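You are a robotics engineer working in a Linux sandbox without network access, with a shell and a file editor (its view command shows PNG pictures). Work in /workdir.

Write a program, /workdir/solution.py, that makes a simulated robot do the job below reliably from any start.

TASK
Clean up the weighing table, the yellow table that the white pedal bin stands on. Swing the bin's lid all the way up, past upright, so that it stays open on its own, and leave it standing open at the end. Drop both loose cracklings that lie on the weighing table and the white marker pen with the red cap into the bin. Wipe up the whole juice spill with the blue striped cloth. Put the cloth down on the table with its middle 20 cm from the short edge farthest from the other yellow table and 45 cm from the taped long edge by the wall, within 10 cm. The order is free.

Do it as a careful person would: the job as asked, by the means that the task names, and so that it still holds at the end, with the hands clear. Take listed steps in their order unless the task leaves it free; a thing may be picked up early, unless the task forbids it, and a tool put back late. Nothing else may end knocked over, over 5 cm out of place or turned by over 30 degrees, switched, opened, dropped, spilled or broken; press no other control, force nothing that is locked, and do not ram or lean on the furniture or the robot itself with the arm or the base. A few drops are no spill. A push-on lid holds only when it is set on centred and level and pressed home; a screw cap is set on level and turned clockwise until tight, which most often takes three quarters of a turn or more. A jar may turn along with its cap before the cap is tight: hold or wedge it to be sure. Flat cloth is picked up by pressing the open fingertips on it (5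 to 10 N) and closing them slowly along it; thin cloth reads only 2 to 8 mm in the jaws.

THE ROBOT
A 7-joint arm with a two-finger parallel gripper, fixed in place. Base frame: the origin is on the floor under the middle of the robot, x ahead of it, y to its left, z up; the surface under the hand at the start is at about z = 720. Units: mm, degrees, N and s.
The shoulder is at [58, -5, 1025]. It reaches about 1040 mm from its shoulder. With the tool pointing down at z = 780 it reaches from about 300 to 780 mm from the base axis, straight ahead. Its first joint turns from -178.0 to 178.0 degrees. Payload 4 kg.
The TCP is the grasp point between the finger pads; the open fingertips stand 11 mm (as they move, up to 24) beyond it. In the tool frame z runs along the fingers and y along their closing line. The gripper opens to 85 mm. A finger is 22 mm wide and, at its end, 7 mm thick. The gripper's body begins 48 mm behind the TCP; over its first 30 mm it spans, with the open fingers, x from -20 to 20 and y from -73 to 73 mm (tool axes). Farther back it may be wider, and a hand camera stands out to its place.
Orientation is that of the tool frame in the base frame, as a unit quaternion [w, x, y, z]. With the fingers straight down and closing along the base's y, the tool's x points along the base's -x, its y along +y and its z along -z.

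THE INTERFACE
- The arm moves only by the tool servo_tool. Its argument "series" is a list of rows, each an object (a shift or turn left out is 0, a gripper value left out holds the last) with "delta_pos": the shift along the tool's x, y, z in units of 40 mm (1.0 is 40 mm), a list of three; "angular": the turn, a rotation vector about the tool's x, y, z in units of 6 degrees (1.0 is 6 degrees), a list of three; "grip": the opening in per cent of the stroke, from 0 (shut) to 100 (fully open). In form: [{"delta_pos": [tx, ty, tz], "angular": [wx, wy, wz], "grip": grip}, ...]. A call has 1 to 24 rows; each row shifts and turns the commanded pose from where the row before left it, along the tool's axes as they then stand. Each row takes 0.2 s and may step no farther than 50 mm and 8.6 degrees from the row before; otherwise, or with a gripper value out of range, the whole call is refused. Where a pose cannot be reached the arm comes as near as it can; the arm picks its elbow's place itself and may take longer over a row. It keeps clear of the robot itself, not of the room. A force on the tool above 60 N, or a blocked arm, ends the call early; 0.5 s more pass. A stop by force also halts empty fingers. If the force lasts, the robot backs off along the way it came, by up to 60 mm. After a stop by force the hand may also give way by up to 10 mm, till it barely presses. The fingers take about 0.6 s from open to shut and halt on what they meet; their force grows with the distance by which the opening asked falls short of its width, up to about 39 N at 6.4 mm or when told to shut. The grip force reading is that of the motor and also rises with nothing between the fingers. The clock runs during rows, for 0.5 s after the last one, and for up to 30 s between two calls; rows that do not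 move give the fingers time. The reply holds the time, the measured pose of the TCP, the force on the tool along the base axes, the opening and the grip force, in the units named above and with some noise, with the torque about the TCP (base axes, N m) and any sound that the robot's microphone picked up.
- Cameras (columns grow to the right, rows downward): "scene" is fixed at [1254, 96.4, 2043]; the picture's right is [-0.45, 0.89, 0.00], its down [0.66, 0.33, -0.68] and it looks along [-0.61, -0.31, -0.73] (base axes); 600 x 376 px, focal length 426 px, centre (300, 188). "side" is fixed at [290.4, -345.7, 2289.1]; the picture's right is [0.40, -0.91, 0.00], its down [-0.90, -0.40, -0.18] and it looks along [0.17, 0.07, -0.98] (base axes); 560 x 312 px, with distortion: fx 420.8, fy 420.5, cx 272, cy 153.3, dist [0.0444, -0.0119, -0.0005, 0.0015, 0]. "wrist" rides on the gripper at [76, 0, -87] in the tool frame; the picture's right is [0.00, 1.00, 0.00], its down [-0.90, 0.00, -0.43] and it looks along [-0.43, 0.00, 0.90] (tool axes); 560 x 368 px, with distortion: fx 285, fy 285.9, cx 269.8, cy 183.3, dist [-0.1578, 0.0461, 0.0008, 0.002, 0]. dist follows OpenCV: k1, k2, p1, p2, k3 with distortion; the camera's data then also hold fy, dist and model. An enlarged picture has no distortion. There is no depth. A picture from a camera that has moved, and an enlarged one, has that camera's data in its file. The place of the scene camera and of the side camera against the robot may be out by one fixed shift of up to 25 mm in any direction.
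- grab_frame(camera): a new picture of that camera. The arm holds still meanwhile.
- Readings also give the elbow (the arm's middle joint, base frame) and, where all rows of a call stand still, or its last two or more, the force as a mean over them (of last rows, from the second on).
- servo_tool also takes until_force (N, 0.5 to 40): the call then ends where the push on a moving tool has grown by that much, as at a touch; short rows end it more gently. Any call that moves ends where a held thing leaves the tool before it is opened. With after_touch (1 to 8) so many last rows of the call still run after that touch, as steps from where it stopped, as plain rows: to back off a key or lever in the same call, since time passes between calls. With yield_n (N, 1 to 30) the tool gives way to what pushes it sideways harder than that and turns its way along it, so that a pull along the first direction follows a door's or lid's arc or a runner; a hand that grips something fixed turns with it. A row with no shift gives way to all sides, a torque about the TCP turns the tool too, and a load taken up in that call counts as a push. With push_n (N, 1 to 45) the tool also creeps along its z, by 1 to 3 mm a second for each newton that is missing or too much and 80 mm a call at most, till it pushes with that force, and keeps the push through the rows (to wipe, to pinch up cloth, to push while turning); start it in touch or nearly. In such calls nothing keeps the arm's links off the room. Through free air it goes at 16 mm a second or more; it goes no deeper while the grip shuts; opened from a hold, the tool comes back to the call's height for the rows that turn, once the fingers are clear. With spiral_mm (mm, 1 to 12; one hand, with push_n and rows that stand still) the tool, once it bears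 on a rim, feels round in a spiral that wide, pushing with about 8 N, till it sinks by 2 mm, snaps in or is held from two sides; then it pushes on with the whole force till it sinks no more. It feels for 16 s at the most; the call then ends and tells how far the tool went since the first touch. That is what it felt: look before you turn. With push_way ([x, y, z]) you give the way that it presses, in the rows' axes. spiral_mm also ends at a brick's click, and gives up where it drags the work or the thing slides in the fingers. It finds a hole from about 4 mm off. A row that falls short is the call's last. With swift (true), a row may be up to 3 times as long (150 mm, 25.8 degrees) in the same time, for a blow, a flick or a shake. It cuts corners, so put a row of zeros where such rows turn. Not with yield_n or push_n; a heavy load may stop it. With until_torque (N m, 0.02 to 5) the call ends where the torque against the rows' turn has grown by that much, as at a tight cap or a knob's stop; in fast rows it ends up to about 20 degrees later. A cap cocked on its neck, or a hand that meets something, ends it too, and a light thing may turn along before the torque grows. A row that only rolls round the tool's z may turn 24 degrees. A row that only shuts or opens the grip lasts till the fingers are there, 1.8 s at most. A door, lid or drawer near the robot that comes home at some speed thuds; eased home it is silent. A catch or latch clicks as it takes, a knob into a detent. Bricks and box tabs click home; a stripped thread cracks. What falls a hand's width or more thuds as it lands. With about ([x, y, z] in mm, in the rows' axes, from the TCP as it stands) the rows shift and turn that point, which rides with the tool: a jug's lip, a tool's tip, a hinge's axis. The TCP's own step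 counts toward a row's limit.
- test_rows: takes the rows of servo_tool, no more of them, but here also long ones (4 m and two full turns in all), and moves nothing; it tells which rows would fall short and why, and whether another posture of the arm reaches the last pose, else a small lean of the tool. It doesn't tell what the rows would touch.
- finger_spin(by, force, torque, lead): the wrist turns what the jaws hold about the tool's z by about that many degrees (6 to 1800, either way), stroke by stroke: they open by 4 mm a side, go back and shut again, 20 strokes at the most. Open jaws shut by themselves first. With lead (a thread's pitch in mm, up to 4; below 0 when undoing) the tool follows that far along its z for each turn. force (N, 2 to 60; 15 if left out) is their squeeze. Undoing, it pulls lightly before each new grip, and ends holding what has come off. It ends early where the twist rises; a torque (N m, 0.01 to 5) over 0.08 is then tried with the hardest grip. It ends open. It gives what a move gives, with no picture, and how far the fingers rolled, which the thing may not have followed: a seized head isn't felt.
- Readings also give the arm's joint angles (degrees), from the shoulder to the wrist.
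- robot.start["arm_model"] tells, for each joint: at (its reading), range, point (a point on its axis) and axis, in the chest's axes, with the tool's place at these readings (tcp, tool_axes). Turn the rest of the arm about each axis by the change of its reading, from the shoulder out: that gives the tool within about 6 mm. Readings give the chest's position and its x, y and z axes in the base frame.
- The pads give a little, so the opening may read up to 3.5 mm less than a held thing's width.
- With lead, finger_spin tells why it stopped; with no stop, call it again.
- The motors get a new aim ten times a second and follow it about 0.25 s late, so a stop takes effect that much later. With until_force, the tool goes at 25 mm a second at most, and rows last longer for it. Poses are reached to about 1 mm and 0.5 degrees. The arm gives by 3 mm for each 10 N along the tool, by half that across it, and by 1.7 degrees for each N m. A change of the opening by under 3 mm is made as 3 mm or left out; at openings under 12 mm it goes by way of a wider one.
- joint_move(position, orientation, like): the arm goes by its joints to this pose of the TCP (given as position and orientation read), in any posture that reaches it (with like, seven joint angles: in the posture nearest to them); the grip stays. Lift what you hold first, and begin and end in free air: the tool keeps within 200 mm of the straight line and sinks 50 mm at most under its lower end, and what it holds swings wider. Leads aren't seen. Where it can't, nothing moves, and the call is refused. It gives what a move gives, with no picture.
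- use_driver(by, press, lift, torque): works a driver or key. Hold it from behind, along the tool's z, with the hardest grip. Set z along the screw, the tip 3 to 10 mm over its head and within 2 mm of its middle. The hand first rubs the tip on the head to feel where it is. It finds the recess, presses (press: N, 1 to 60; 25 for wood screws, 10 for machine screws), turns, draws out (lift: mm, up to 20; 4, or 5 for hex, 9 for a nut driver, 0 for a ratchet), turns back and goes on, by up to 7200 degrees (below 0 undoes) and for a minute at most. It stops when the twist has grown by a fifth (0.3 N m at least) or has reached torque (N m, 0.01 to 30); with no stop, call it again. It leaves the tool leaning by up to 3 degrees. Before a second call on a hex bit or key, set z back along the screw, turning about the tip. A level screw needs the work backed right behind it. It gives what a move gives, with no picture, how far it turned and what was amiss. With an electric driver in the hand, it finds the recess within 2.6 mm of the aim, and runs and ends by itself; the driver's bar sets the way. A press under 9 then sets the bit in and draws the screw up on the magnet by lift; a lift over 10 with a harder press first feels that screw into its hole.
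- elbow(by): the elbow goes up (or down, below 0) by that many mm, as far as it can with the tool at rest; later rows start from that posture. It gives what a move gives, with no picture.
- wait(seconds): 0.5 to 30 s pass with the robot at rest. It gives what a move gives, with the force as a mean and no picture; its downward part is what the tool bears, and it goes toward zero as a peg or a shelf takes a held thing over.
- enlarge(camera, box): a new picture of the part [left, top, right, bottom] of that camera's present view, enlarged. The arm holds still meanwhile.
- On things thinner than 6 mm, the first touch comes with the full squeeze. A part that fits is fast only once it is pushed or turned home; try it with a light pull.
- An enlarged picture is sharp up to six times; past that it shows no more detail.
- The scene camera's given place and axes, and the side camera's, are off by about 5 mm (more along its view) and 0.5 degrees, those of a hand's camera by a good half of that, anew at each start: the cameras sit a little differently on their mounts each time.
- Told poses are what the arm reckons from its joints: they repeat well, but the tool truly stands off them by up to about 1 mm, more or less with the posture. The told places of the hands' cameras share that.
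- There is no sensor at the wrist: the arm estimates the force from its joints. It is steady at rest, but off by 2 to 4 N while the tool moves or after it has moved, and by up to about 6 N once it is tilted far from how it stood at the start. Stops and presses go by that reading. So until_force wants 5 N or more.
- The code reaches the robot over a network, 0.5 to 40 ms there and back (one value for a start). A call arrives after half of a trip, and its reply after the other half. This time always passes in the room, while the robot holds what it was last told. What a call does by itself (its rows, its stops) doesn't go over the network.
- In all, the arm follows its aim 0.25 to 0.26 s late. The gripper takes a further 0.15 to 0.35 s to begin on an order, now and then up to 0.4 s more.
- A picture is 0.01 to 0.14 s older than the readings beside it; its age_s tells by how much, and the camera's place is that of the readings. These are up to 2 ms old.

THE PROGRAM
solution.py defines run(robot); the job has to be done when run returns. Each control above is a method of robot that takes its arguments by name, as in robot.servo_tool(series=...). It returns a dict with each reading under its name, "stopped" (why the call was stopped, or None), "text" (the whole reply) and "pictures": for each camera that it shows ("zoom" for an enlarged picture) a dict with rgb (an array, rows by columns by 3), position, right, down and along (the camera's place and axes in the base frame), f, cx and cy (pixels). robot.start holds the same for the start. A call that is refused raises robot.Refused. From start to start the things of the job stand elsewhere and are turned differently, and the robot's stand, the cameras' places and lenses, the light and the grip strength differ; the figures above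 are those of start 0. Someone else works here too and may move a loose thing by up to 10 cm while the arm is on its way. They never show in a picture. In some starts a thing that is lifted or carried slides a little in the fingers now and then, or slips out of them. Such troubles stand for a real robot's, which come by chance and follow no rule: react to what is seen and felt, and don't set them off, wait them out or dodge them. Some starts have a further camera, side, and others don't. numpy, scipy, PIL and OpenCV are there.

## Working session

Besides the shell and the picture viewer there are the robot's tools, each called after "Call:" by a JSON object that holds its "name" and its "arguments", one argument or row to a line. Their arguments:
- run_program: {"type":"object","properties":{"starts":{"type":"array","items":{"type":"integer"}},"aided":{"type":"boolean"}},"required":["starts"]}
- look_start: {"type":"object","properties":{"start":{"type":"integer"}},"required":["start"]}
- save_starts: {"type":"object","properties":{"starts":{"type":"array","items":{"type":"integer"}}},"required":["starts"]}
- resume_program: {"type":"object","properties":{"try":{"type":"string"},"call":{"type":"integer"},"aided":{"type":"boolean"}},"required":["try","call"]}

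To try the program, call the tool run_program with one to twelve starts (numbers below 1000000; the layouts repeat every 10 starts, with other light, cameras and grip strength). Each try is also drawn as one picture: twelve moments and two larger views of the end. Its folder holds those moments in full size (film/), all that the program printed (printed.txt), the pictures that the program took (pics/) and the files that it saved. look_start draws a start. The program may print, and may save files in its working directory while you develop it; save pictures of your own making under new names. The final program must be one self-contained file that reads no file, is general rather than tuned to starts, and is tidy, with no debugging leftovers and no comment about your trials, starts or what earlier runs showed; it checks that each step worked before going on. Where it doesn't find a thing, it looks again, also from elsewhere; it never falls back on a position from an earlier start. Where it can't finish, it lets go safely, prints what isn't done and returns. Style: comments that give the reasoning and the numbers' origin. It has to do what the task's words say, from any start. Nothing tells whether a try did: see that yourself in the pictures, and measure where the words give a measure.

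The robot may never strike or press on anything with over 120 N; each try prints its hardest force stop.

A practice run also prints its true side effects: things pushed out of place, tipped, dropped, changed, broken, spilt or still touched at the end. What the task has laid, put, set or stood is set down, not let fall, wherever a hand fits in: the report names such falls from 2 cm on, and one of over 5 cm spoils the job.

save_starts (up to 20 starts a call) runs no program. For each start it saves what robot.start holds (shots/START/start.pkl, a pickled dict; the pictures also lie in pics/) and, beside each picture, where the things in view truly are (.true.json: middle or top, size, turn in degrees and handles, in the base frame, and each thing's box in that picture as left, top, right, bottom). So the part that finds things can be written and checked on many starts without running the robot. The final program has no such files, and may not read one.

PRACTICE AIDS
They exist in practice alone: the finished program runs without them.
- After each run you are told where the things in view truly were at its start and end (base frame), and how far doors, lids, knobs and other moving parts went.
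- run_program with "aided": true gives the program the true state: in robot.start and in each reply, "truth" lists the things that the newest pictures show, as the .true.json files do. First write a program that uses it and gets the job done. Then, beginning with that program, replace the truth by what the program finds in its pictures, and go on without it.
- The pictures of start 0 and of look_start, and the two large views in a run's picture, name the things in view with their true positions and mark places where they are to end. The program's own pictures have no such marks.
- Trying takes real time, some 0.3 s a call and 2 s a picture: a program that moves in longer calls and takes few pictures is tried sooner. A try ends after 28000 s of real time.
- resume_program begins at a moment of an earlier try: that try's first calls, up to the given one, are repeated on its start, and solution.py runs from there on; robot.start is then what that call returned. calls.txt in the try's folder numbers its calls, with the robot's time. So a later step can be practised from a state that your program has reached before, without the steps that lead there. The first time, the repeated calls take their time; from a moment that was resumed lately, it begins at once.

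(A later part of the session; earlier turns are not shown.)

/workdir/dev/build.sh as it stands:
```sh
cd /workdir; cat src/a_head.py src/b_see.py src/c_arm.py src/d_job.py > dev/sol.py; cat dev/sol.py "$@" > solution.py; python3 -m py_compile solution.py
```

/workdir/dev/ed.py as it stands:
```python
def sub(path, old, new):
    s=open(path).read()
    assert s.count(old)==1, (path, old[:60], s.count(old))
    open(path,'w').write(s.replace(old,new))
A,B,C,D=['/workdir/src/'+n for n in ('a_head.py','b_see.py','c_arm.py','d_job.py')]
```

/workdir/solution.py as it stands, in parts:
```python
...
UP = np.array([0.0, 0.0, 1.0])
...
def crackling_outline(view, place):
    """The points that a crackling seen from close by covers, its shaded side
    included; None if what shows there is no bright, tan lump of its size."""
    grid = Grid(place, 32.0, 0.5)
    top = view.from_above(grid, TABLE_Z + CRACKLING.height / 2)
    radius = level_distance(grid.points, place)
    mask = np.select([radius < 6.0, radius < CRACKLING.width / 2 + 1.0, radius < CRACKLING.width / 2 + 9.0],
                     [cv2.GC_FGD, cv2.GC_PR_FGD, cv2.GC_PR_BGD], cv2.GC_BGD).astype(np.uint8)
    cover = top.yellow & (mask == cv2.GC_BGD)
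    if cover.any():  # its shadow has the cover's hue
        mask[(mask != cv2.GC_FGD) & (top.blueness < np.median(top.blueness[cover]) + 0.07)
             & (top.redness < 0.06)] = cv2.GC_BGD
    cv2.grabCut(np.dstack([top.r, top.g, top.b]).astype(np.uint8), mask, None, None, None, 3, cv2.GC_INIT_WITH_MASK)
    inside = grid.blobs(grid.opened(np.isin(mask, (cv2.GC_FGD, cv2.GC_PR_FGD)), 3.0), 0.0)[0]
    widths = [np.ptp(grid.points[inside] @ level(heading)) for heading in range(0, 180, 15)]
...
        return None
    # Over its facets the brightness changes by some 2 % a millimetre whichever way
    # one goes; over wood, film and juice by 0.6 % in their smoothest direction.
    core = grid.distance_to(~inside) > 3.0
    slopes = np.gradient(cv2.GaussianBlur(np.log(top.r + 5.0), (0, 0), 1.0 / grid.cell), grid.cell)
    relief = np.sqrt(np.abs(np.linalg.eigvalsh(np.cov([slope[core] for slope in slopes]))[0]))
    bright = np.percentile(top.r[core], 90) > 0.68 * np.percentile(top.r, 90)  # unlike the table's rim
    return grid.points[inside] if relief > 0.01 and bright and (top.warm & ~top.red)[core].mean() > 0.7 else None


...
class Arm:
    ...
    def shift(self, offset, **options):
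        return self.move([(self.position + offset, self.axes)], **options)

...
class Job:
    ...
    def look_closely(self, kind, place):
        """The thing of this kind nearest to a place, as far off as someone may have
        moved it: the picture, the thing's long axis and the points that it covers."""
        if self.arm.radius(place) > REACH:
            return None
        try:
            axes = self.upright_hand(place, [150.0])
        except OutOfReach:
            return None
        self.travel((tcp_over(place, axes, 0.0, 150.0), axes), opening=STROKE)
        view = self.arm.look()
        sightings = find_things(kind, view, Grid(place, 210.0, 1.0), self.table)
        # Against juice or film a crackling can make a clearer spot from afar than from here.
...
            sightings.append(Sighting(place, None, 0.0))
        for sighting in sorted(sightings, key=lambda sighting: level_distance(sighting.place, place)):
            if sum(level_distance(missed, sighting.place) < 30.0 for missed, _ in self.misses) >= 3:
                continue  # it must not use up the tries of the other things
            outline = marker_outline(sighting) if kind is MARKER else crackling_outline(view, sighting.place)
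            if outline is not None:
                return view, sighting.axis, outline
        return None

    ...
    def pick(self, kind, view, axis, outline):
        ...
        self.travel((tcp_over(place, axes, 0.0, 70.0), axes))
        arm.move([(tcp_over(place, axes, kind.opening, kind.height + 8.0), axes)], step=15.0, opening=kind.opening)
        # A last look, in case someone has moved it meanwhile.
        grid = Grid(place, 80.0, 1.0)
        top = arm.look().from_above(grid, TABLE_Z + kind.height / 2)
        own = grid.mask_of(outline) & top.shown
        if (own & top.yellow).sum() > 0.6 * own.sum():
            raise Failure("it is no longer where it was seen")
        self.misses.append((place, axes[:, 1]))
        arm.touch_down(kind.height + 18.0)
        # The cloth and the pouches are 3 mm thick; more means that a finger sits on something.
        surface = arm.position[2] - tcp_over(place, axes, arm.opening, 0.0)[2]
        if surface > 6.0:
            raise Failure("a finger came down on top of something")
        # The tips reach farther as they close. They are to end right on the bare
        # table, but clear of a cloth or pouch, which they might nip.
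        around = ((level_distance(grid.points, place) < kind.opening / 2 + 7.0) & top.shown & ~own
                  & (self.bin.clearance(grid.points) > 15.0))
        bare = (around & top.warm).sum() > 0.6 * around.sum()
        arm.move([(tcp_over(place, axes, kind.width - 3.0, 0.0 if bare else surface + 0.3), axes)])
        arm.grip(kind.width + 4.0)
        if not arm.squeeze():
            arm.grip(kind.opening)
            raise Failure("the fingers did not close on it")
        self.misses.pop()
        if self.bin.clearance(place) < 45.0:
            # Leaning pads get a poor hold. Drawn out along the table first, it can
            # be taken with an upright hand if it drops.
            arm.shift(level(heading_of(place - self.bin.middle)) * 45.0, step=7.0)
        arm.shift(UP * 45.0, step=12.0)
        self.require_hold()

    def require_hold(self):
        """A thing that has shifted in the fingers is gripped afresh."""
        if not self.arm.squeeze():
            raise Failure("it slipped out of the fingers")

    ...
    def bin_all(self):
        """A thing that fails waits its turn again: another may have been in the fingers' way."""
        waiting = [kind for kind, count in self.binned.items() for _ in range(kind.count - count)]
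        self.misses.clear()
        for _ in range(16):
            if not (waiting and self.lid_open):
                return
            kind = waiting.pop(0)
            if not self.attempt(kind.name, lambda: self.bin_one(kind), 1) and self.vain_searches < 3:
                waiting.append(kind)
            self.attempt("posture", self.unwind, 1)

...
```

View /workdir/pics/k.png

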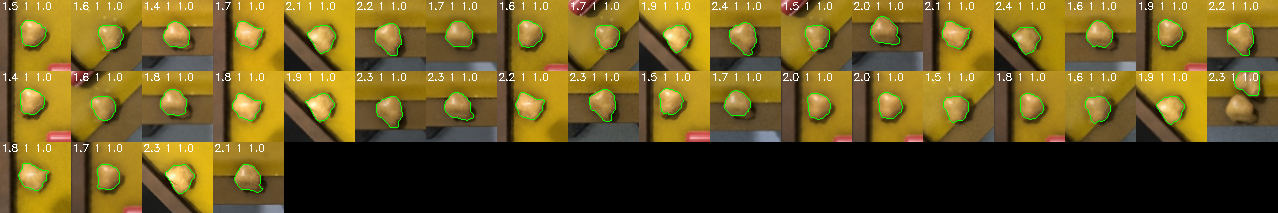

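```bash
cd /workdir && python3 - <<'E'
exec(open('dev/ed.py').read())
sub(B,'''relief > 0.01 and''','''relief > 0.009 and''')
sub(D,'''        self.misses.pop()
        if self.bin''','''        if self.bin''')
sub(D,'''        arm.shift(UP * 45.0, step=12.0)
        self.require_hold()
''','''        arm.shift(UP * 45.0, step=12.0)
        self.require_hold()
        self.misses.pop()
''')
sub(D,'''        self.misses.append((place, axes[:, 1]))
''','''        self.misses.append((place, axes[:, 1]))  # until the thing is up
''')
sub(D,'''for missed, _ in self.misses) >= 3:''','''for missed, _ in self.misses) >= 4:''')
sub(D,'''        self.misses.clear()
''','''        self.misses, self.vain_searches = [], 0
''')
E
sh dev/build.sh; awk 'length>120{print FILENAME": "FNR}' solution.py; python3 -m pyflakes solution.py 2>&1 | head; grep -n -i "start [0-9]\|trial\|earlier run\|debug\|open(" solution.py; wc -l solution.py; sed -n '/def look_closely/,/def require_hold/p' solution.py
```

```text
python3.13: No module named pyflakes
414:    def stands_open(self, view):
1040:        self.lid_open = self.bin.stands_open(arm.look())
1452 solution.py
    def look_closely(self, kind, place):
        """The thing of this kind nearest to a place, as far off as someone may have
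        moved it: the picture, the thing's long axis and the points that it covers."""
        if self.arm.radius(place) > REACH:
            return None
        try:
            axes = self.upright_hand(place, [150.0])
        except OutOfReach:
            return None
        self.travel((tcp_over(place, axes, 0.0, 150.0), axes), opening=STROKE)
        view = self.arm.look()
        sightings = find_things(kind, view, Grid(place, 210.0, 1.0), self.table)
        # Against juice or film a crackling can make a clearer spot from afar than from here.
        if kind is CRACKLING and all(level_distance(sighting.place, place) > kind.width for sighting in sightings):
            sightings.append(Sighting(place, None, 0.0))
        for sighting in sorted(sightings, key=lambda sighting: level_distance(sighting.place, place)):
            if sum(level_distance(missed, sighting.place) < 30.0 for missed, _ in self.misses) >= 4:
                continue  # it must not use up the tries of the other things
            outline = marker_outline(sighting) if kind is MARKER else crackling_outline(view, sighting.place)
            if outline is not None:
                return view, sighting.axis, outline
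        return None

    def search(self, kind):
        """Look closely where such a thing was last seen, or else all over the table."""
        hints, places = self.hints[kind], self.places_to_search()
        while hints or places:
            if hints:
                place = hints.pop(0)
                found = self.look_closely(kind, place)
                if found and level_distance(found[2].mean(axis=0), place) > 40.0:  # too oblique to measure
                    found = self.look_closely(kind, found[2].mean(axis=0))
                if found:
                    return found
            else:
                place = places.pop(0)
                seen = find_things(kind, self.look_at(place), Grid(place, 330.0, 1.5), self.table)
                hints.extend(sighting.place for sighting in seen[:3])
        return None

    def plan_grasp(self, kind, view, axis, outline):
        """The tool axes and the place for the fingers that leave them the most room
        from the table's rim and from other things, and give the surest hold."""
        middle = outline.mean(axis=0)
        grid = Grid(middle, 90.0, 1.0)
        top = view.from_above(grid)
        if kind is MARKER:
            headings, slides = heading_of(axis) + np.array([0.0, 180.0]), np.arange(-48.0, 49.0, 12.0)
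        else:
            headings, slides = heading_of(self.table.across) + np.arange(0.0, 360.0, 6.0), np.arange(-6.0, 7.0, 3.0)
        own = grid.distance_to(grid.mask_of(outline)) < 6.0
        # The wooden border is flat and harmless, but on the robot's side it has a raised rim.
        flat_border = ((self.table.inset(grid.points) < TABLE_BORDER) & ~top.red & (top.r < 0.8 * top.light)
                       & (grid.points @ self.table.across > self.table.sides[0] + TABLE_BORDER))
        by_bin = self.bin.clearance(grid.points) < 15.0  # kept clear of by its measured shape
        taken = grid.opened(top.shown & ~top.yellow & ~own & ~flat_border & ~by_bin, 5.0)
        free = grid.distance_to(taken) - 2.0 * np.minimum(grid.distance_to(~taken), 8.0)
        pads = np.array([[x, side * (kind.opening / 2 + y), 0.0]
                         for x in (-11.0, 0.0, 11.0) for y in (-2.0, 8.0) for side in (-1, 1)])

        def merit(choice):
            axes, offset = choice
            room = np.minimum(grid.sample(free, middle + offset + pads @ axes.T), 7.0)
            # A leaning pad that ends high above the table misses the thing's widest
            # part, and a crackling gripped from corner to corner rolls out.
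            pad_height = 11.0 * abs(axes[2, 0]) - offset @ axes[:, 0] * axes[2, 0] + kind.opening * abs(axes[2, 1])
            width = np.mean([np.ptp(outline @ level(heading_of(axes[:, 1]) + skew)) for skew in (-10.0, 0.0, 10.0)])
            facing_out = axes[:, 0] @ level(self.arm.bearing(middle))
            failed_before = sum((closing @ axes[:, 1]) ** 4 for missed, closing in self.misses
                                if level_distance(missed, middle + offset) < 10.0)
            # A grip far from the thing's middle is a last resort.
            off_middle = 0.2 * np.linalg.norm(offset) + 3.0 * max(np.linalg.norm(offset) - slides.max() / 2, 0.0)
            return (room.min() + room.mean() - 6.0 * pad_height - 1.5 * width + 0.5 * facing_out
                    - 8.0 * failed_before - off_middle)

        choices = [(axes, offset) for heading in headings for offset in np.outer(slides, level(heading))
                   for axes in self.hand_choices(middle + offset, [0.0, 60.0], heading, kind.opening)]
        if not choices:
            self.misses.append((middle, np.zeros(3)))
            raise OutOfReach("the hand cannot get at it")
        axes, offset = max(choices, key=merit)
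        return axes, middle + offset

    def pick(self, kind, view, axis, outline):
        arm = self.arm
        axes, place = self.plan_grasp(kind, view, axis, outline)
        self.hints[kind].insert(0, place)
        self.travel((tcp_over(place, axes, 0.0, 70.0), axes))
        arm.move([(tcp_over(place, axes, kind.opening, kind.height + 8.0), axes)], step=15.0, opening=kind.opening)
        # A last look, in case someone has moved it meanwhile.
        grid = Grid(place, 80.0, 1.0)
        top = arm.look().from_above(grid, TABLE_Z + kind.height / 2)
        own = grid.mask_of(outline) & top.shown
        if (own & top.yellow).sum() > 0.6 * own.sum():
            raise Failure("it is no longer where it was seen")
        self.misses.append((place, axes[:, 1]))  # until the thing is up
        arm.touch_down(kind.height + 18.0)
        # The cloth and the pouches are 3 mm thick; more means that a finger sits on something.
        surface = arm.position[2] - tcp_over(place, axes, arm.opening, 0.0)[2]
        if surface > 6.0:
            raise Failure("a finger came down on top of something")
        # The tips reach farther as they close. They are to end right on the bare
        # table, but clear of a cloth or pouch, which they might nip.
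        around = ((level_distance(grid.points, place) < kind.opening / 2 + 7.0) & top.shown & ~own
                  & (self.bin.clearance(grid.points) > 15.0))
        bare = (around & top.warm).sum() > 0.6 * around.sum()
        arm.move([(tcp_over(place, axes, kind.width - 3.0, 0.0 if bare else surface + 0.3), axes)])
        arm.grip(kind.width + 4.0)
        if not arm.squeeze():
            arm.grip(kind.opening)
            raise Failure("the fingers did not close on it")
        if self.bin.clearance(place) < 45.0:
            # Leaning pads get a poor hold. Drawn out along the table first, it can
            # be taken with an upright hand if it drops.
            arm.shift(level(heading_of(place - self.bin.middle)) * 45.0, step=7.0)
        arm.shift(UP * 45.0, step=12.0)
        self.require_hold()
        self.misses.pop()

    def require_hold(self):
```

```bash
cd /workdir && ls && wc -l solution.py && python3 -c "import ast;ast.parse(open('solution.py').read())" && ls runs
```

```text
__pycache__
dev
mont.py
pics
runs
shots
solution.py
src
src_bak1
start0
1452 solution.py
002_start0
003_start9
004_start9
005_start9
006_start9
007_start9
008_start9
009_start20
009_start21
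009_start22
009_start23
009_start24
009_start25
009_start26
009_start27
009_start28
009_start29
010_start30
010_start33
010_start35
011_start30
011_start31
011_start32
011_start33
011_start34
011_start36
011_start37
011_start38
011_start39
012_start35
012_start39
013_start32
013_start33
013_start35
013_start36
013_start37
013_start39
014_start20
014_start21
014_start25
014_start29
014_start30
014_start31
014_start35
014_start39
015_start23
015_start24
015_start26
015_start28
015_start32
015_start35
015_start37
015_start39
016_start40
016_start41
016_start42
016_start43
016_start44
016_start45
016_start46
016_start47
016_start48
016_start49
017_start42
018_start42
019_start42
021_start1000
021_start1014
021_start1017
021_start19
021_start42
021_start48
022_start1001
022_start1002
022_start1003
022_start1005
022_start1009
022_start1010
023_start1001
023_start1002
023_start1003
023_start1005
023_start1009
024_start1001
025_start1001
025_start1002
025_start1003
025_start1005
025_start1006
025_start1010
026_start1004
026_start1007
026_start1011
026_start1013
026_start45
026_start48
027_start1002
027_start1015
027_start1016
027_start1018
028_start1018
029_start1018
```

```bash
cd /workdir && sed -n 1,520p solution.py
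```

```text
"""Clean up the weighing table.

The robot surveys the table, swings the bin's lid open by its tab, drops the
cracklings and the marker into the bin, wipes up the juice and puts the cloth
down. The small things go first, since the cloth would sweep them about.

Units are mm, degrees and N, in the base frame. Sizes are those of the things
themselves; where anything lies is always taken from this run's pictures.
"""
from collections import namedtuple

import cv2
import numpy as np
from scipy import ndimage
from scipy.spatial.transform import Rotation

UP = np.array([0.0, 0.0, 1.0])
TABLE_Z = 720.0        # given; each grasp feels for the surface as well
TABLE_BORDER = 35.0    # bare wood round the yellow cover, at its widest
GOAL_FROM_SHORT_EDGE = 200.0
GOAL_FROM_TAPED_EDGE = 450.0
GOAL_TOLERANCE = 60.0  # 100 is allowed; the rest is for errors of measurement

# The pedal bin is a cylinder. The hinge lies on its rim; opposite the hinge a
# flat dark tab stands out from the lid, and below that the pedal from the wall.
BIN_RADIUS = 125.0
RIM_Z = TABLE_Z + 345.0
HINGE_Z = TABLE_Z + 349.0
LID_THICKNESS = 35.0
LID_STOP = 94.0        # degrees from shut to where the lid rests open
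TAB_LENGTH = 24.0
TAB_WIDTH = 80.0
PEDAL_LENGTH = 53.0
PEDAL_WIDTH = 100.0
PEDAL_Z = TABLE_Z + 45.0

CLOTH_SIDE = 300.0

# height and width are the thing's own; the jaws open 11 mm wider on each side,
# three times the error of the hand camera's place.
Kind = namedtuple("Kind", "name count height width opening")
CRACKLING = Kind("crackling", 2, 13.0, 28.0, 50.0)
MARKER = Kind("marker", 1, 18.0, 18.0, 40.0)
MARKER_LENGTH = 135.0
THINNEST = 7.0  # a crackling held on edge still reads 9 mm or more in the jaws

# A thing as seen: its middle on the table, its long axis (if it has one), and
# how clearly it showed.
Sighting = namedtuple("Sighting", "place axis score")

STROKE = 85.0


class Failure(Exception):
    """A step cannot be done; the text says why."""


class OutOfReach(Failure):
    """The hand cannot get to a place."""


# ---------------------------------------------------------------- geometry

def unit(vector):
    return np.asarray(vector, float) / np.linalg.norm(vector)


def level(heading):
    """The level unit vector with this heading."""
    return np.array([np.cos(np.radians(heading)), np.sin(np.radians(heading)), 0.0])


def heading_of(vector):
    return float(np.degrees(np.arctan2(vector[1], vector[0])))


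def wrapped(angle):
    return (angle + 180.0) % 360.0 - 180.0


def at_height(point, z):
    return np.array([point[0], point[1], z], float)


def level_distance(points, other):
    return np.linalg.norm((np.asarray(points) - other)[..., :2], axis=-1)


def turn(axis, angle):
    return cv2.Rodrigues(np.eye(3)["xyz".index(axis)] * np.radians(angle))[0]


def tool_axes(heading, lean, roll=0.0):
    """The fingers point down and `lean` towards `heading`.

    With no roll the hand camera is on the heading's side, from where it looks
    back and down, and the last joint is in the middle of its range.
    """
    return turn("z", heading) @ turn("y", -lean) @ np.diag([1.0, -1.0, -1.0]) @ turn("z", roll)


def roll_of(axes, heading):
    rightward = level(heading - 90.0)
    return float(np.degrees(np.arctan2(axes[:, 0] @ rightward, axes[:, 1] @ rightward)))


def tip_reach(opening):
    """How far the fingertips stand beyond the TCP.

    They swing on 57 mm links, which gives the stated 11 mm open and 24 mm shut.
    """
    return 24.2 - 57.0 + np.sqrt(57.0 ** 2 - (opening / 2 - 5.0) ** 2)


def tcp_over(place, axes, opening, gap):
    """The TCP that has the fingertips round `place`, their lowest corner `gap` above it."""
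    corner_drop = 11.0 * abs(axes[2, 0]) + (opening / 2 + 7.0) * abs(axes[2, 1])
    return place - axes[:, 2] * tip_reach(opening) + UP * (gap + corner_drop)


# ---------------------------------------------------------------- pictures

class Grid:
    """A square raster over the table. Pictures are redrawn on it as seen from
    above, so that sizes in it are true and different pictures can be compared."""

    def __init__(self, middle, half, cell):
        self.cell = cell
        steps = np.arange(-half, half + cell / 2, cell)
        x, y = np.meshgrid(middle[0] + steps, middle[1] + steps)
        self.points = np.dstack([x, y, np.full_like(x, TABLE_Z)])

    def sample(self, image, points):
        """The image's values at these points."""
        index = np.rint((points - self.points[0, 0]) / self.cell).astype(int)
        index = np.clip(index, 0, len(image) - 1)
        return image[index[..., 1], index[..., 0]]

    def mask_of(self, points):
        """The cells that hold one of these points."""
        mask = np.zeros(self.points.shape[:2], bool)
        index = np.rint((points - self.points[0, 0]) / self.cell).astype(int)[:, :2]
        index = index[np.all((index >= 0) & (index < len(mask)), axis=1)]
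        mask[index[:, 1], index[:, 0]] = True
        return mask

    def disc(self, diameter):
        size = int(diameter / self.cell) // 2 * 2 + 1
        return cv2.getStructuringElement(cv2.MORPH_ELLIPSE, (size, size))

    def opened(self, mask, diameter):
        """The mask without its parts narrower than `diameter`."""
        return cv2.morphologyEx(mask.astype(np.uint8), cv2.MORPH_OPEN, self.disc(diameter)) > 0

    def closed(self, mask, diameter):
        """The mask with its gaps narrower than `diameter` filled."""
        return cv2.morphologyEx(mask.astype(np.uint8), cv2.MORPH_CLOSE, self.disc(diameter)) > 0

    def distance_to(self, mask):
        cells = cv2.distanceTransform((~mask).astype(np.uint8), cv2.DIST_L2, 5)
        return np.minimum(cells, 2 * len(mask)) * self.cell

    def area(self, mask):
        return mask.sum() * self.cell ** 2

    def blobs(self, mask, least_area):
        """The mask's connected parts, the largest first."""
        labels, count = ndimage.label(mask)
        areas = np.bincount(labels.ravel(), minlength=count + 1)[1:] * self.cell ** 2
        return [labels == i + 1 for i in np.argsort(-areas) if areas[i] >= least_area]


class View:
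    """A picture with its camera. `opening` is the gripper's, for the hand camera."""

    def __init__(self, picture, opening=None):
        self.rgb = picture["rgb"]
        self.position = np.array(picture["position"], float)
        self.axes = np.array([picture["right"], picture["down"], picture["along"]], float)
        self.focal = np.array([picture["f"], picture.get("fy", picture["f"])])
        self.centre = np.array([picture["cx"], picture["cy"]])
        self.dist = picture.get("dist", np.zeros(5))
        self.opening = opening

    def project(self, points):
        """The points' pixels, and whether the picture shows them."""
        local = (points - self.position) @ self.axes.T
        depth = np.maximum(local[..., 2], 1.0)
        x, y = local[..., 0] / depth, local[..., 1] / depth
        r2 = x * x + y * y
        k1, k2, p1, p2, k3 = self.dist
        gain = 1 + r2 * (k1 + r2 * (k2 + r2 * k3))
        pixels = self.centre + self.focal * np.stack(
            [x * gain + 2 * p1 * x * y + p2 * (r2 + 2 * x * x),
             y * gain + p1 * (r2 + 2 * y * y) + 2 * p2 * x * y], axis=-1)
        last = np.array(self.rgb.shape[1::-1]) - 1
        shown = (local[..., 2] > 1.0) & np.all((pixels >= 0) & (pixels <= last), axis=-1)
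        if self.opening is not None:
            # From the camera's place on the hand, the fingers cover the picture
            # below y = 0.08, but for the gap between them, 120 mm away.
            gap = (self.opening / 2 - 9.0) / 120.0
            shown &= (y < 0.06) | ((np.abs(x) < gap) & (y < 0.5))
        return np.clip(pixels, -1e4, 1e4), shown

    def colours(self, points):
        """What the picture shows at a two-dimensional array of points."""
        pixels, shown = self.project(points)
        rgb = cv2.remap(self.rgb, pixels.astype(np.float32), None, cv2.INTER_LINEAR)
        return Colours(rgb, shown)

    def from_above(self, grid, z=TABLE_Z):
        return self.colours(grid.points + UP * (z - TABLE_Z))


class Colours:
    """Colour classes. They go by ratios, as brightness differs between cameras."""

    def __init__(self, rgb, shown):
        self.shown = shown
        r, g, b = np.moveaxis(rgb.astype(np.float32) * shown[..., None], -1, 0)
        self.r, self.g, self.b = r, g, b
        self.high = np.maximum(np.maximum(r, g), b)
        self.low = np.minimum(np.minimum(r, g), b)
        # Blue over red is under 0.25 on the yellow cover, 0.35 to 0.6 on wood,
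        # juice and cracklings, and 0.9 or more on the floor and the walls.
        self.blueness = b / np.maximum(r, 1.0)
        self.warm = (b < 0.75 * r) & (g < 1.1 * r) & (r > 20)
        cover = self.warm & (b < 0.25 * r) & (g > 0.68 * r)
        self.light = float(np.median(r[cover])) if cover.any() else 180.0
        # Hue from yellow (0) to red (1), less the cover's, so that the camera's
        # colour cast drops out. Wood and cracklings have 0.15, juice 0.25. The
        # lamps' sheen pales the cover but leaves its hue.
        hue = (r - g) / np.maximum(r - b, 1.0)
        self.redness = hue - (np.median(hue[cover]) if cover.any() else 0.2)
        self.yellow = cover | ((np.abs(self.redness) < 0.08) & (b < 0.5 * r))
        self.blue = (b > 1.6 * r) & (b > 1.3 * g) & (b > 40)
        self.red = (g < 0.66 * r) & (hue > 0.72) & (r > 50)
        self.grey = self.low > 0.72 * self.high
        # Tan is high where there is much blue, unlike on the cover, but still
        # clearly more red and green, unlike on anything white, red or blue.
        self.tan = np.maximum(np.minimum(b, 2.0 * (np.minimum(r, g) - b)), 0)


def share(masks, tops):
    """For each cell, the share of the pictures showing it in which the mask is set."""
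    return np.sum(masks, axis=0) / np.maximum(np.sum([top.shown for top in tops], axis=0), 1)


# ---------------------------------------------------------------- the table

def yellow_cover(views, grid):
    """The yellow surface nearest the robot, or None."""
    tops = [view.from_above(grid) for view in views]
    yellow = grid.opened(share([top.yellow for top in tops], tops) > 0.3, 25.0)
    parts = grid.blobs(grid.closed(yellow, 60.0), 200.0 ** 2)
    return min(parts, key=lambda part: level_distance(grid.points[part], 0).min(), default=None)


class Table:
    """The table's rectangle. `along` runs along its long edges and `across` from
    the robot's side to the opposite one, which is the taped side by the wall."""

    def __init__(self, views):
        grid = Grid((0, 0), 1600.0, 5.0)
        cover = yellow_cover(views, grid)
        if cover is None:
            raise Failure("the yellow table was not found")
        # The table's edge is where cover and wood end in most of the pictures; wood
        # farther from the cover than the border is wide belongs to something else.
        tops = [view.from_above(grid) for view in views]
        warm = share([top.warm for top in tops], tops) > 0.5
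        points = grid.points[warm & (grid.distance_to(cover) < TABLE_BORDER)]
        _, size, angle = cv2.minAreaRect(points[:, :2].astype(np.float32))
        across = level(angle if size[0] < size[1] else angle + 90.0)
        self.across = across * np.sign(across @ points.mean(axis=0))
        self.along = np.cross(UP, self.across)
        self.ends = self._edges(points @ self.along, points @ self.across)
        self.sides = self._edges(points @ self.across, points @ self.along)

    @staticmethod
    def _edges(values, sideways):
        """Two opposite edges, each a median over 25 mm strips, so that things
        that hide or overhang a part of an edge do not count."""
        strips = (sideways // 25.0).astype(int)
        spans = [(values[strips == i].min(), values[strips == i].max()) for i in np.unique(strips)]
        lows, highs = np.transpose(spans)
        return np.array([np.percentile(lows, 20), np.percentile(highs, 80)])

    def point(self, along, across):
        return at_height(self.along * along + self.across * across, TABLE_Z)

    def inset(self, points):
        """How far the points lie inside the nearest edge (below 0: outside)."""
        along, across = points @ self.along, points @ self.across
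        return np.minimum(np.minimum(along - self.ends[0], self.ends[1] - along),
                          np.minimum(across - self.sides[0], self.sides[1] - across))

    def cloth_goal(self, views):
        """Where the cloth is to end, or None if the views miss the other table."""
        grid = Grid(self.point(self.ends.mean(), self.sides.mean()), 2000.0, 10.0)
        yellow = np.any([view.from_above(grid).yellow for view in views], axis=0)
        others = grid.blobs(grid.opened(yellow & (self.inset(grid.points) < -100.0), 50.0), 150.0 ** 2)
        if not others:
            return None
        other = grid.points[others[0]].mean(axis=0) @ self.along
        far_end = self.ends[np.argmax(np.abs(self.ends - other))]
        return self.point(far_end + np.sign(other - far_end) * GOAL_FROM_SHORT_EDGE,
                          self.sides[1] - GOAL_FROM_TAPED_EDGE)


# ---------------------------------------------------------------- the bin

def spot_bin(views, table):
    """Roughly where the bin stands: at the lid's height, only the lid itself is
    white from every point of view."""
    grid = Grid(table.point(table.ends.mean(), table.sides.mean()), 800.0, 8.0)
    white = np.ones(grid.points.shape[:2], np.float32)
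    seen_by = np.zeros(white.shape, int)
    for view in views:
        top = view.from_above(grid, HINGE_Z + LID_THICKNESS / 3)
        white = np.where(top.shown, np.minimum(white, top.low / view.from_above(grid).light), white)
        seen_by += top.shown
    white[(seen_by < 2) | (table.inset(grid.points) < 0)] = 0
    disc = grid.disc(2 * BIN_RADIUS).astype(np.float32)
    score = cv2.filter2D(white, -1, disc / disc.sum())
    best = np.unravel_index(np.argmax(score), score.shape)
    return grid.points[best] if score[best] > 0.6 else None


def fit_lid(view, guess):
    """The bin's middle from a picture from above, by a circle through the points
    where the lid's white ends; None if they make no circle of the lid's size."""
    rays = np.array([level(angle) for angle in range(0, 360, 3)])
    radii = np.arange(60.0, 190.0, 0.5)
    seen = view.colours(at_height(guess, HINGE_Z + 4.0) + rays[:, None] * radii[:, None])
    fall = -ndimage.gaussian_filter1d(seen.low, 2.0, axis=1, order=1)
    fall[~ndimage.binary_erosion(seen.shown, np.ones((1, 17)))] = 0
    outline = rays[:, :2] * radii[np.argmax(fall, axis=1), None]
    good = fall.max(axis=1) > 0
    for tolerance in (20.0, 8.0, 4.0, 2.0, 2.0):
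        if good.sum() < len(rays) / 2:
            return None
        fit = np.linalg.lstsq(np.c_[2 * outline[good], np.ones(good.sum())],
                              (outline[good] ** 2).sum(axis=1), rcond=None)[0]
        radius = np.sqrt(fit[2] + fit[:2] @ fit[:2])
        good = np.abs(np.linalg.norm(outline - fit[:2], axis=1) - radius) < tolerance
    return at_height(guess[:2] + fit[:2], TABLE_Z) if abs(radius - BIN_RADIUS) < 8.0 else None


def find_tab(views, middle):
    """The direction from the bin's middle to the lid's tab, or None.

    The tab is dark grey in every view. Dark things down on the table shift
    against the lid from view to view, and do not end where the tab would.
    """
    rays = np.array([level(angle) for angle in range(360)])
    radii = BIN_RADIUS + np.arange(5.0, TAB_LENGTH - 6.0)
    ring = at_height(middle, HINGE_Z + 4.0) + rays[:, None] * radii[:, None]
    lid = at_height(middle, HINGE_Z + 20.0) + rays[:, None] * BIN_RADIUS / 2
    rings = [view.colours(ring) for view in views]
    dark = [seen.shown & ~seen.warm & (seen.high < 0.7 * np.median(view.colours(lid).high))
            for view, seen in zip(views, rings)]
    darkness = (share(dark, rings) > 0.99).mean(axis=1)
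    span = int(np.degrees(TAB_WIDTH / radii.mean())) // 2 * 2 + 1
    flank = np.full(6, -0.5 / 12)
    score = ndimage.correlate1d(darkness, np.r_[flank, np.full(span, 1 / span), flank], mode="wrap")
    return rays[np.argmax(score)] if score.max() > 0.6 else None


class Bin:
    """The bin's place, and `front`, the direction from its middle to the tab."""

    def __init__(self, middle, front):
        self.middle, self.front = middle, front
        self.hinge = at_height(middle - front * BIN_RADIUS, HINGE_Z)

    def lid_axes(self, angle):
        """With the lid at this angle: from the hinge to the tab, and out of its top."""
        cos, sin = np.cos(np.radians(angle)), np.sin(np.radians(angle))
        return self.front * cos + UP * sin, UP * cos - self.front * sin

    def clearance(self, points):
        """The points' distance from the bin, its pedal and its lid standing open."""
        body = np.maximum(level_distance(points, self.middle) - BIN_RADIUS, points[..., 2] - RIM_Z)
        offset = points - self.middle - self.front * BIN_RADIUS
        pedal = np.max([np.abs(offset @ self.front) - PEDAL_LENGTH, points[..., 2] - PEDAL_Z,
                        np.abs(offset @ np.cross(UP, self.front)) - PEDAL_WIDTH / 2], axis=0)
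        to_tab, outward = self.lid_axes(LID_STOP)
        offset = points - (self.hinge + to_tab * BIN_RADIUS)
        depth = offset @ outward
        beside = np.linalg.norm(offset - depth[..., None] * outward, axis=-1) - BIN_RADIUS - TAB_LENGTH
        return np.min([body, pedal, np.max([beside, -depth, depth - LID_THICKNESS], axis=0)], axis=0)

    def _patch(self, view, angle, radii, width):
        """The colours on a rectangle in the plane of the lid at this angle, between
        two distances from the hinge; None if the picture shows too little of it."""
        radius, sideways = np.meshgrid(np.linspace(*radii, 13), np.linspace(-width / 2, width / 2, 13))
        patch = view.colours(self.hinge + radius[..., None] * self.lid_axes(angle)[0]
                             + sideways[..., None] * np.cross(UP, self.front))
        return patch if patch.shown.mean() > 0.3 else None

    def tab_in_place(self, view):
        """Seen from in front and above, the dark tab ends against the bin's white wall."""
        end = 2 * BIN_RADIUS + TAB_LENGTH
        tab = self._patch(view, 0.0, (end - 18.0, end - 8.0), TAB_WIDTH / 2)
        wall = self._patch(view, 0.0, (end + 6.0, end + 16.0), TAB_WIDTH / 2)
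        return bool(tab and wall) and np.median(tab.high[tab.shown]) < 0.75 * np.median(wall.low[wall.shown])

    def mouth_is_dark(self, view):
        """Whether the picture looks into the black inside of the bin."""
        mouth = self._patch(view, 0.0, (0.4 * BIN_RADIUS, 1.6 * BIN_RADIUS), 1.2 * BIN_RADIUS)
        return bool(mouth) and np.percentile(mouth.high[mouth.shown], 60) < 0.45 * np.percentile(view.rgb, 99)

    def stands_open(self, view):
        """Whether the picture shows the dark mouth and the white lid upright behind it."""
        lid = self._patch(view, LID_STOP, (0.4 * BIN_RADIUS, 1.6 * BIN_RADIUS), 1.2 * BIN_RADIUS)
        return bool(lid) and lid.grey[lid.shown].mean() > 0.9 and self.mouth_is_dark(view)


# ---------------------------------------------------------------- loose things

def long_parts(image, grid):
    """The image without the bright spots that no 45 mm line fits into."""
    half = int(22.5 / grid.cell)
    ends = [np.rint(level(angle)[:2] * half).astype(int) for angle in range(0, 180, 15)]
    lines = [cv2.line(np.zeros((2 * half + 1,) * 2, np.uint8), tuple(half - end), tuple(half + end), 1)
             for end in ends]
    return np.max([cv2.morphologyEx(image, cv2.MORPH_OPEN, line) for line in lines], axis=0)


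def find_cracklings(view, grid, table):
    """Round tan spots of a crackling's size. The juice, the wooden border and
    the pouches' clear flaps are tan too, but longer.

    A crackling in the juice or at the edge of a shadow stands out only faintly.
    So do knots in the border and corners of clear film, but they are bluer: the
    bluer a spot is, the more clearly it has to stand out.
    """
    top = view.from_above(grid, TABLE_Z + CRACKLING.height / 2)
    tan = cv2.GaussianBlur(top.tan, (0, 0), 1.2 / grid.cell)
    contrast = cv2.morphologyEx(tan, cv2.MORPH_OPEN, grid.disc(11.0)) - long_parts(tan, grid)
    usable = (table.inset(grid.points) > -10.0) & (grid.distance_to(~top.shown) > CRACKLING.width / 2)
    found = []
    for blob in grid.blobs(contrast > 0.02 * top.light, 120.0):
        peak = contrast[blob].max()
        blob &= contrast > 0.2 * peak
        place = grid.points[blob].mean(axis=0)
        # A disc is four standard deviations wide.
        narrow, wide = 4 * np.sqrt(np.abs(np.linalg.eigvalsh(np.cov(grid.points[blob][:, :2].T, bias=True))))
        red = max(np.median(top.r[blob]), 1.0)
        clarity = float(peak / red * narrow / CRACKLING.width)  # 0.1 to 0.4 for one that lies in the open
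        if (grid.sample(usable, place) and wide < min(39.0, 1.9 * narrow) and np.median(top.redness[blob]) > 0.07
                and clarity > (0.02 if table.inset(place) > TABLE_BORDER else 0.06)
                and 0.25 < np.median(top.b[blob]) / red < 0.44 + 0.6 * clarity):
            found.append(Sighting(place, None, clarity))
    return found


def crackling_outline(view, place):
    """The points that a crackling seen from close by covers, its shaded side
    included; None if what shows there is no bright, tan lump of its size."""
    grid = Grid(place, 32.0, 0.5)
    top = view.from_above(grid, TABLE_Z + CRACKLING.height / 2)
    radius = level_distance(grid.points, place)
    mask = np.select([radius < 6.0, radius < CRACKLING.width / 2 + 1.0, radius < CRACKLING.width / 2 + 9.0],
                     [cv2.GC_FGD, cv2.GC_PR_FGD, cv2.GC_PR_BGD], cv2.GC_BGD).astype(np.uint8)
    cover = top.yellow & (mask == cv2.GC_BGD)
    if cover.any():  # its shadow has the cover's hue
        mask[(mask != cv2.GC_FGD) & (top.blueness < np.median(top.blueness[cover]) + 0.07)
             & (top.redness < 0.06)] = cv2.GC_BGD
    cv2.grabCut(np.dstack([top.r, top.g, top.b]).astype(np.uint8), mask, None, None, None, 3, cv2.GC_INIT_WITH_MASK)
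    inside = grid.blobs(grid.opened(np.isin(mask, (cv2.GC_FGD, cv2.GC_PR_FGD)), 3.0), 0.0)[0]
    widths = [np.ptp(grid.points[inside] @ level(heading)) for heading in range(0, 180, 15)]
    if min(widths) < CRACKLING.width - 11.0 or max(widths) > min(CRACKLING.width + 13.0, 1.7 * min(widths)):
        return None
    # Over its facets the brightness changes by some 2 % a millimetre whichever way
    # one goes; over wood, film and juice by 0.6 % in their smoothest direction.
    core = grid.distance_to(~inside) > 3.0
    slopes = np.gradient(cv2.GaussianBlur(np.log(top.r + 5.0), (0, 0), 1.0 / grid.cell), grid.cell)
    relief = np.sqrt(np.abs(np.linalg.eigvalsh(np.cov([slope[core] for slope in slopes]))[0]))
    bright = np.percentile(top.r[core], 90) > 0.68 * np.percentile(top.r, 90)  # unlike the table's rim
    return grid.points[inside] if relief > 0.009 and bright and (top.warm & ~top.red)[core].mean() > 0.7 else None


def marker_outline(sighting):
    along, beside = np.meshgrid(np.linspace(-0.5, 0.5, 200) * MARKER_LENGTH, np.linspace(-0.5, 0.5, 30) * MARKER.width)
    return sighting.place + np.outer(along, sighting.axis) + np.outer(beside, np.cross(UP, sighting.axis))


def find_markers(view, grid, table):
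    """A red cap and a red tail, the pen's length apart, with white between them."""
    top = view.from_above(grid, TABLE_Z + MARKER.height / 2)
    red = grid.closed(top.red & (table.inset(grid.points) > -MARKER_LENGTH / 2), 7.0)
    patches = [grid.points[blob] for blob in grid.blobs(red, 30.0)[:10]]
    found = []
    for i, cap in enumerate(patches):
        for tail in patches[i + 1:]:
            axis = unit(cap.mean(axis=0) - tail.mean(axis=0))
            start, end = (tail @ axis).min(), (cap @ axis).max()
            if abs(end - start - MARKER_LENGTH) > 20.0:
                continue
            place = cap.mean(axis=0) + axis * ((start + end) / 2 - cap.mean(axis=0) @ axis)
            barrel = place + np.arange(-50.0, 10.0)[:, None] * axis
            white = float(grid.sample(top.grey & (top.low > 0.5 * top.light), barrel).mean())
            if white > 0.4:
                found.append(Sighting(place, axis, white))
    return found


def find_things(kind, view, grid, table):
    """The things of this kind in the picture, the clearest first."""
    finder = find_markers if kind is MARKER else find_cracklings
    return sorted(finder(view, grid, table), key=lambda sighting: -sighting.score)


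def cloth_mask(top, grid):
    """Blue, with the 12 mm white stripes filled in."""
    return grid.closed(grid.opened(top.blue, 6.0), 40.0)
```

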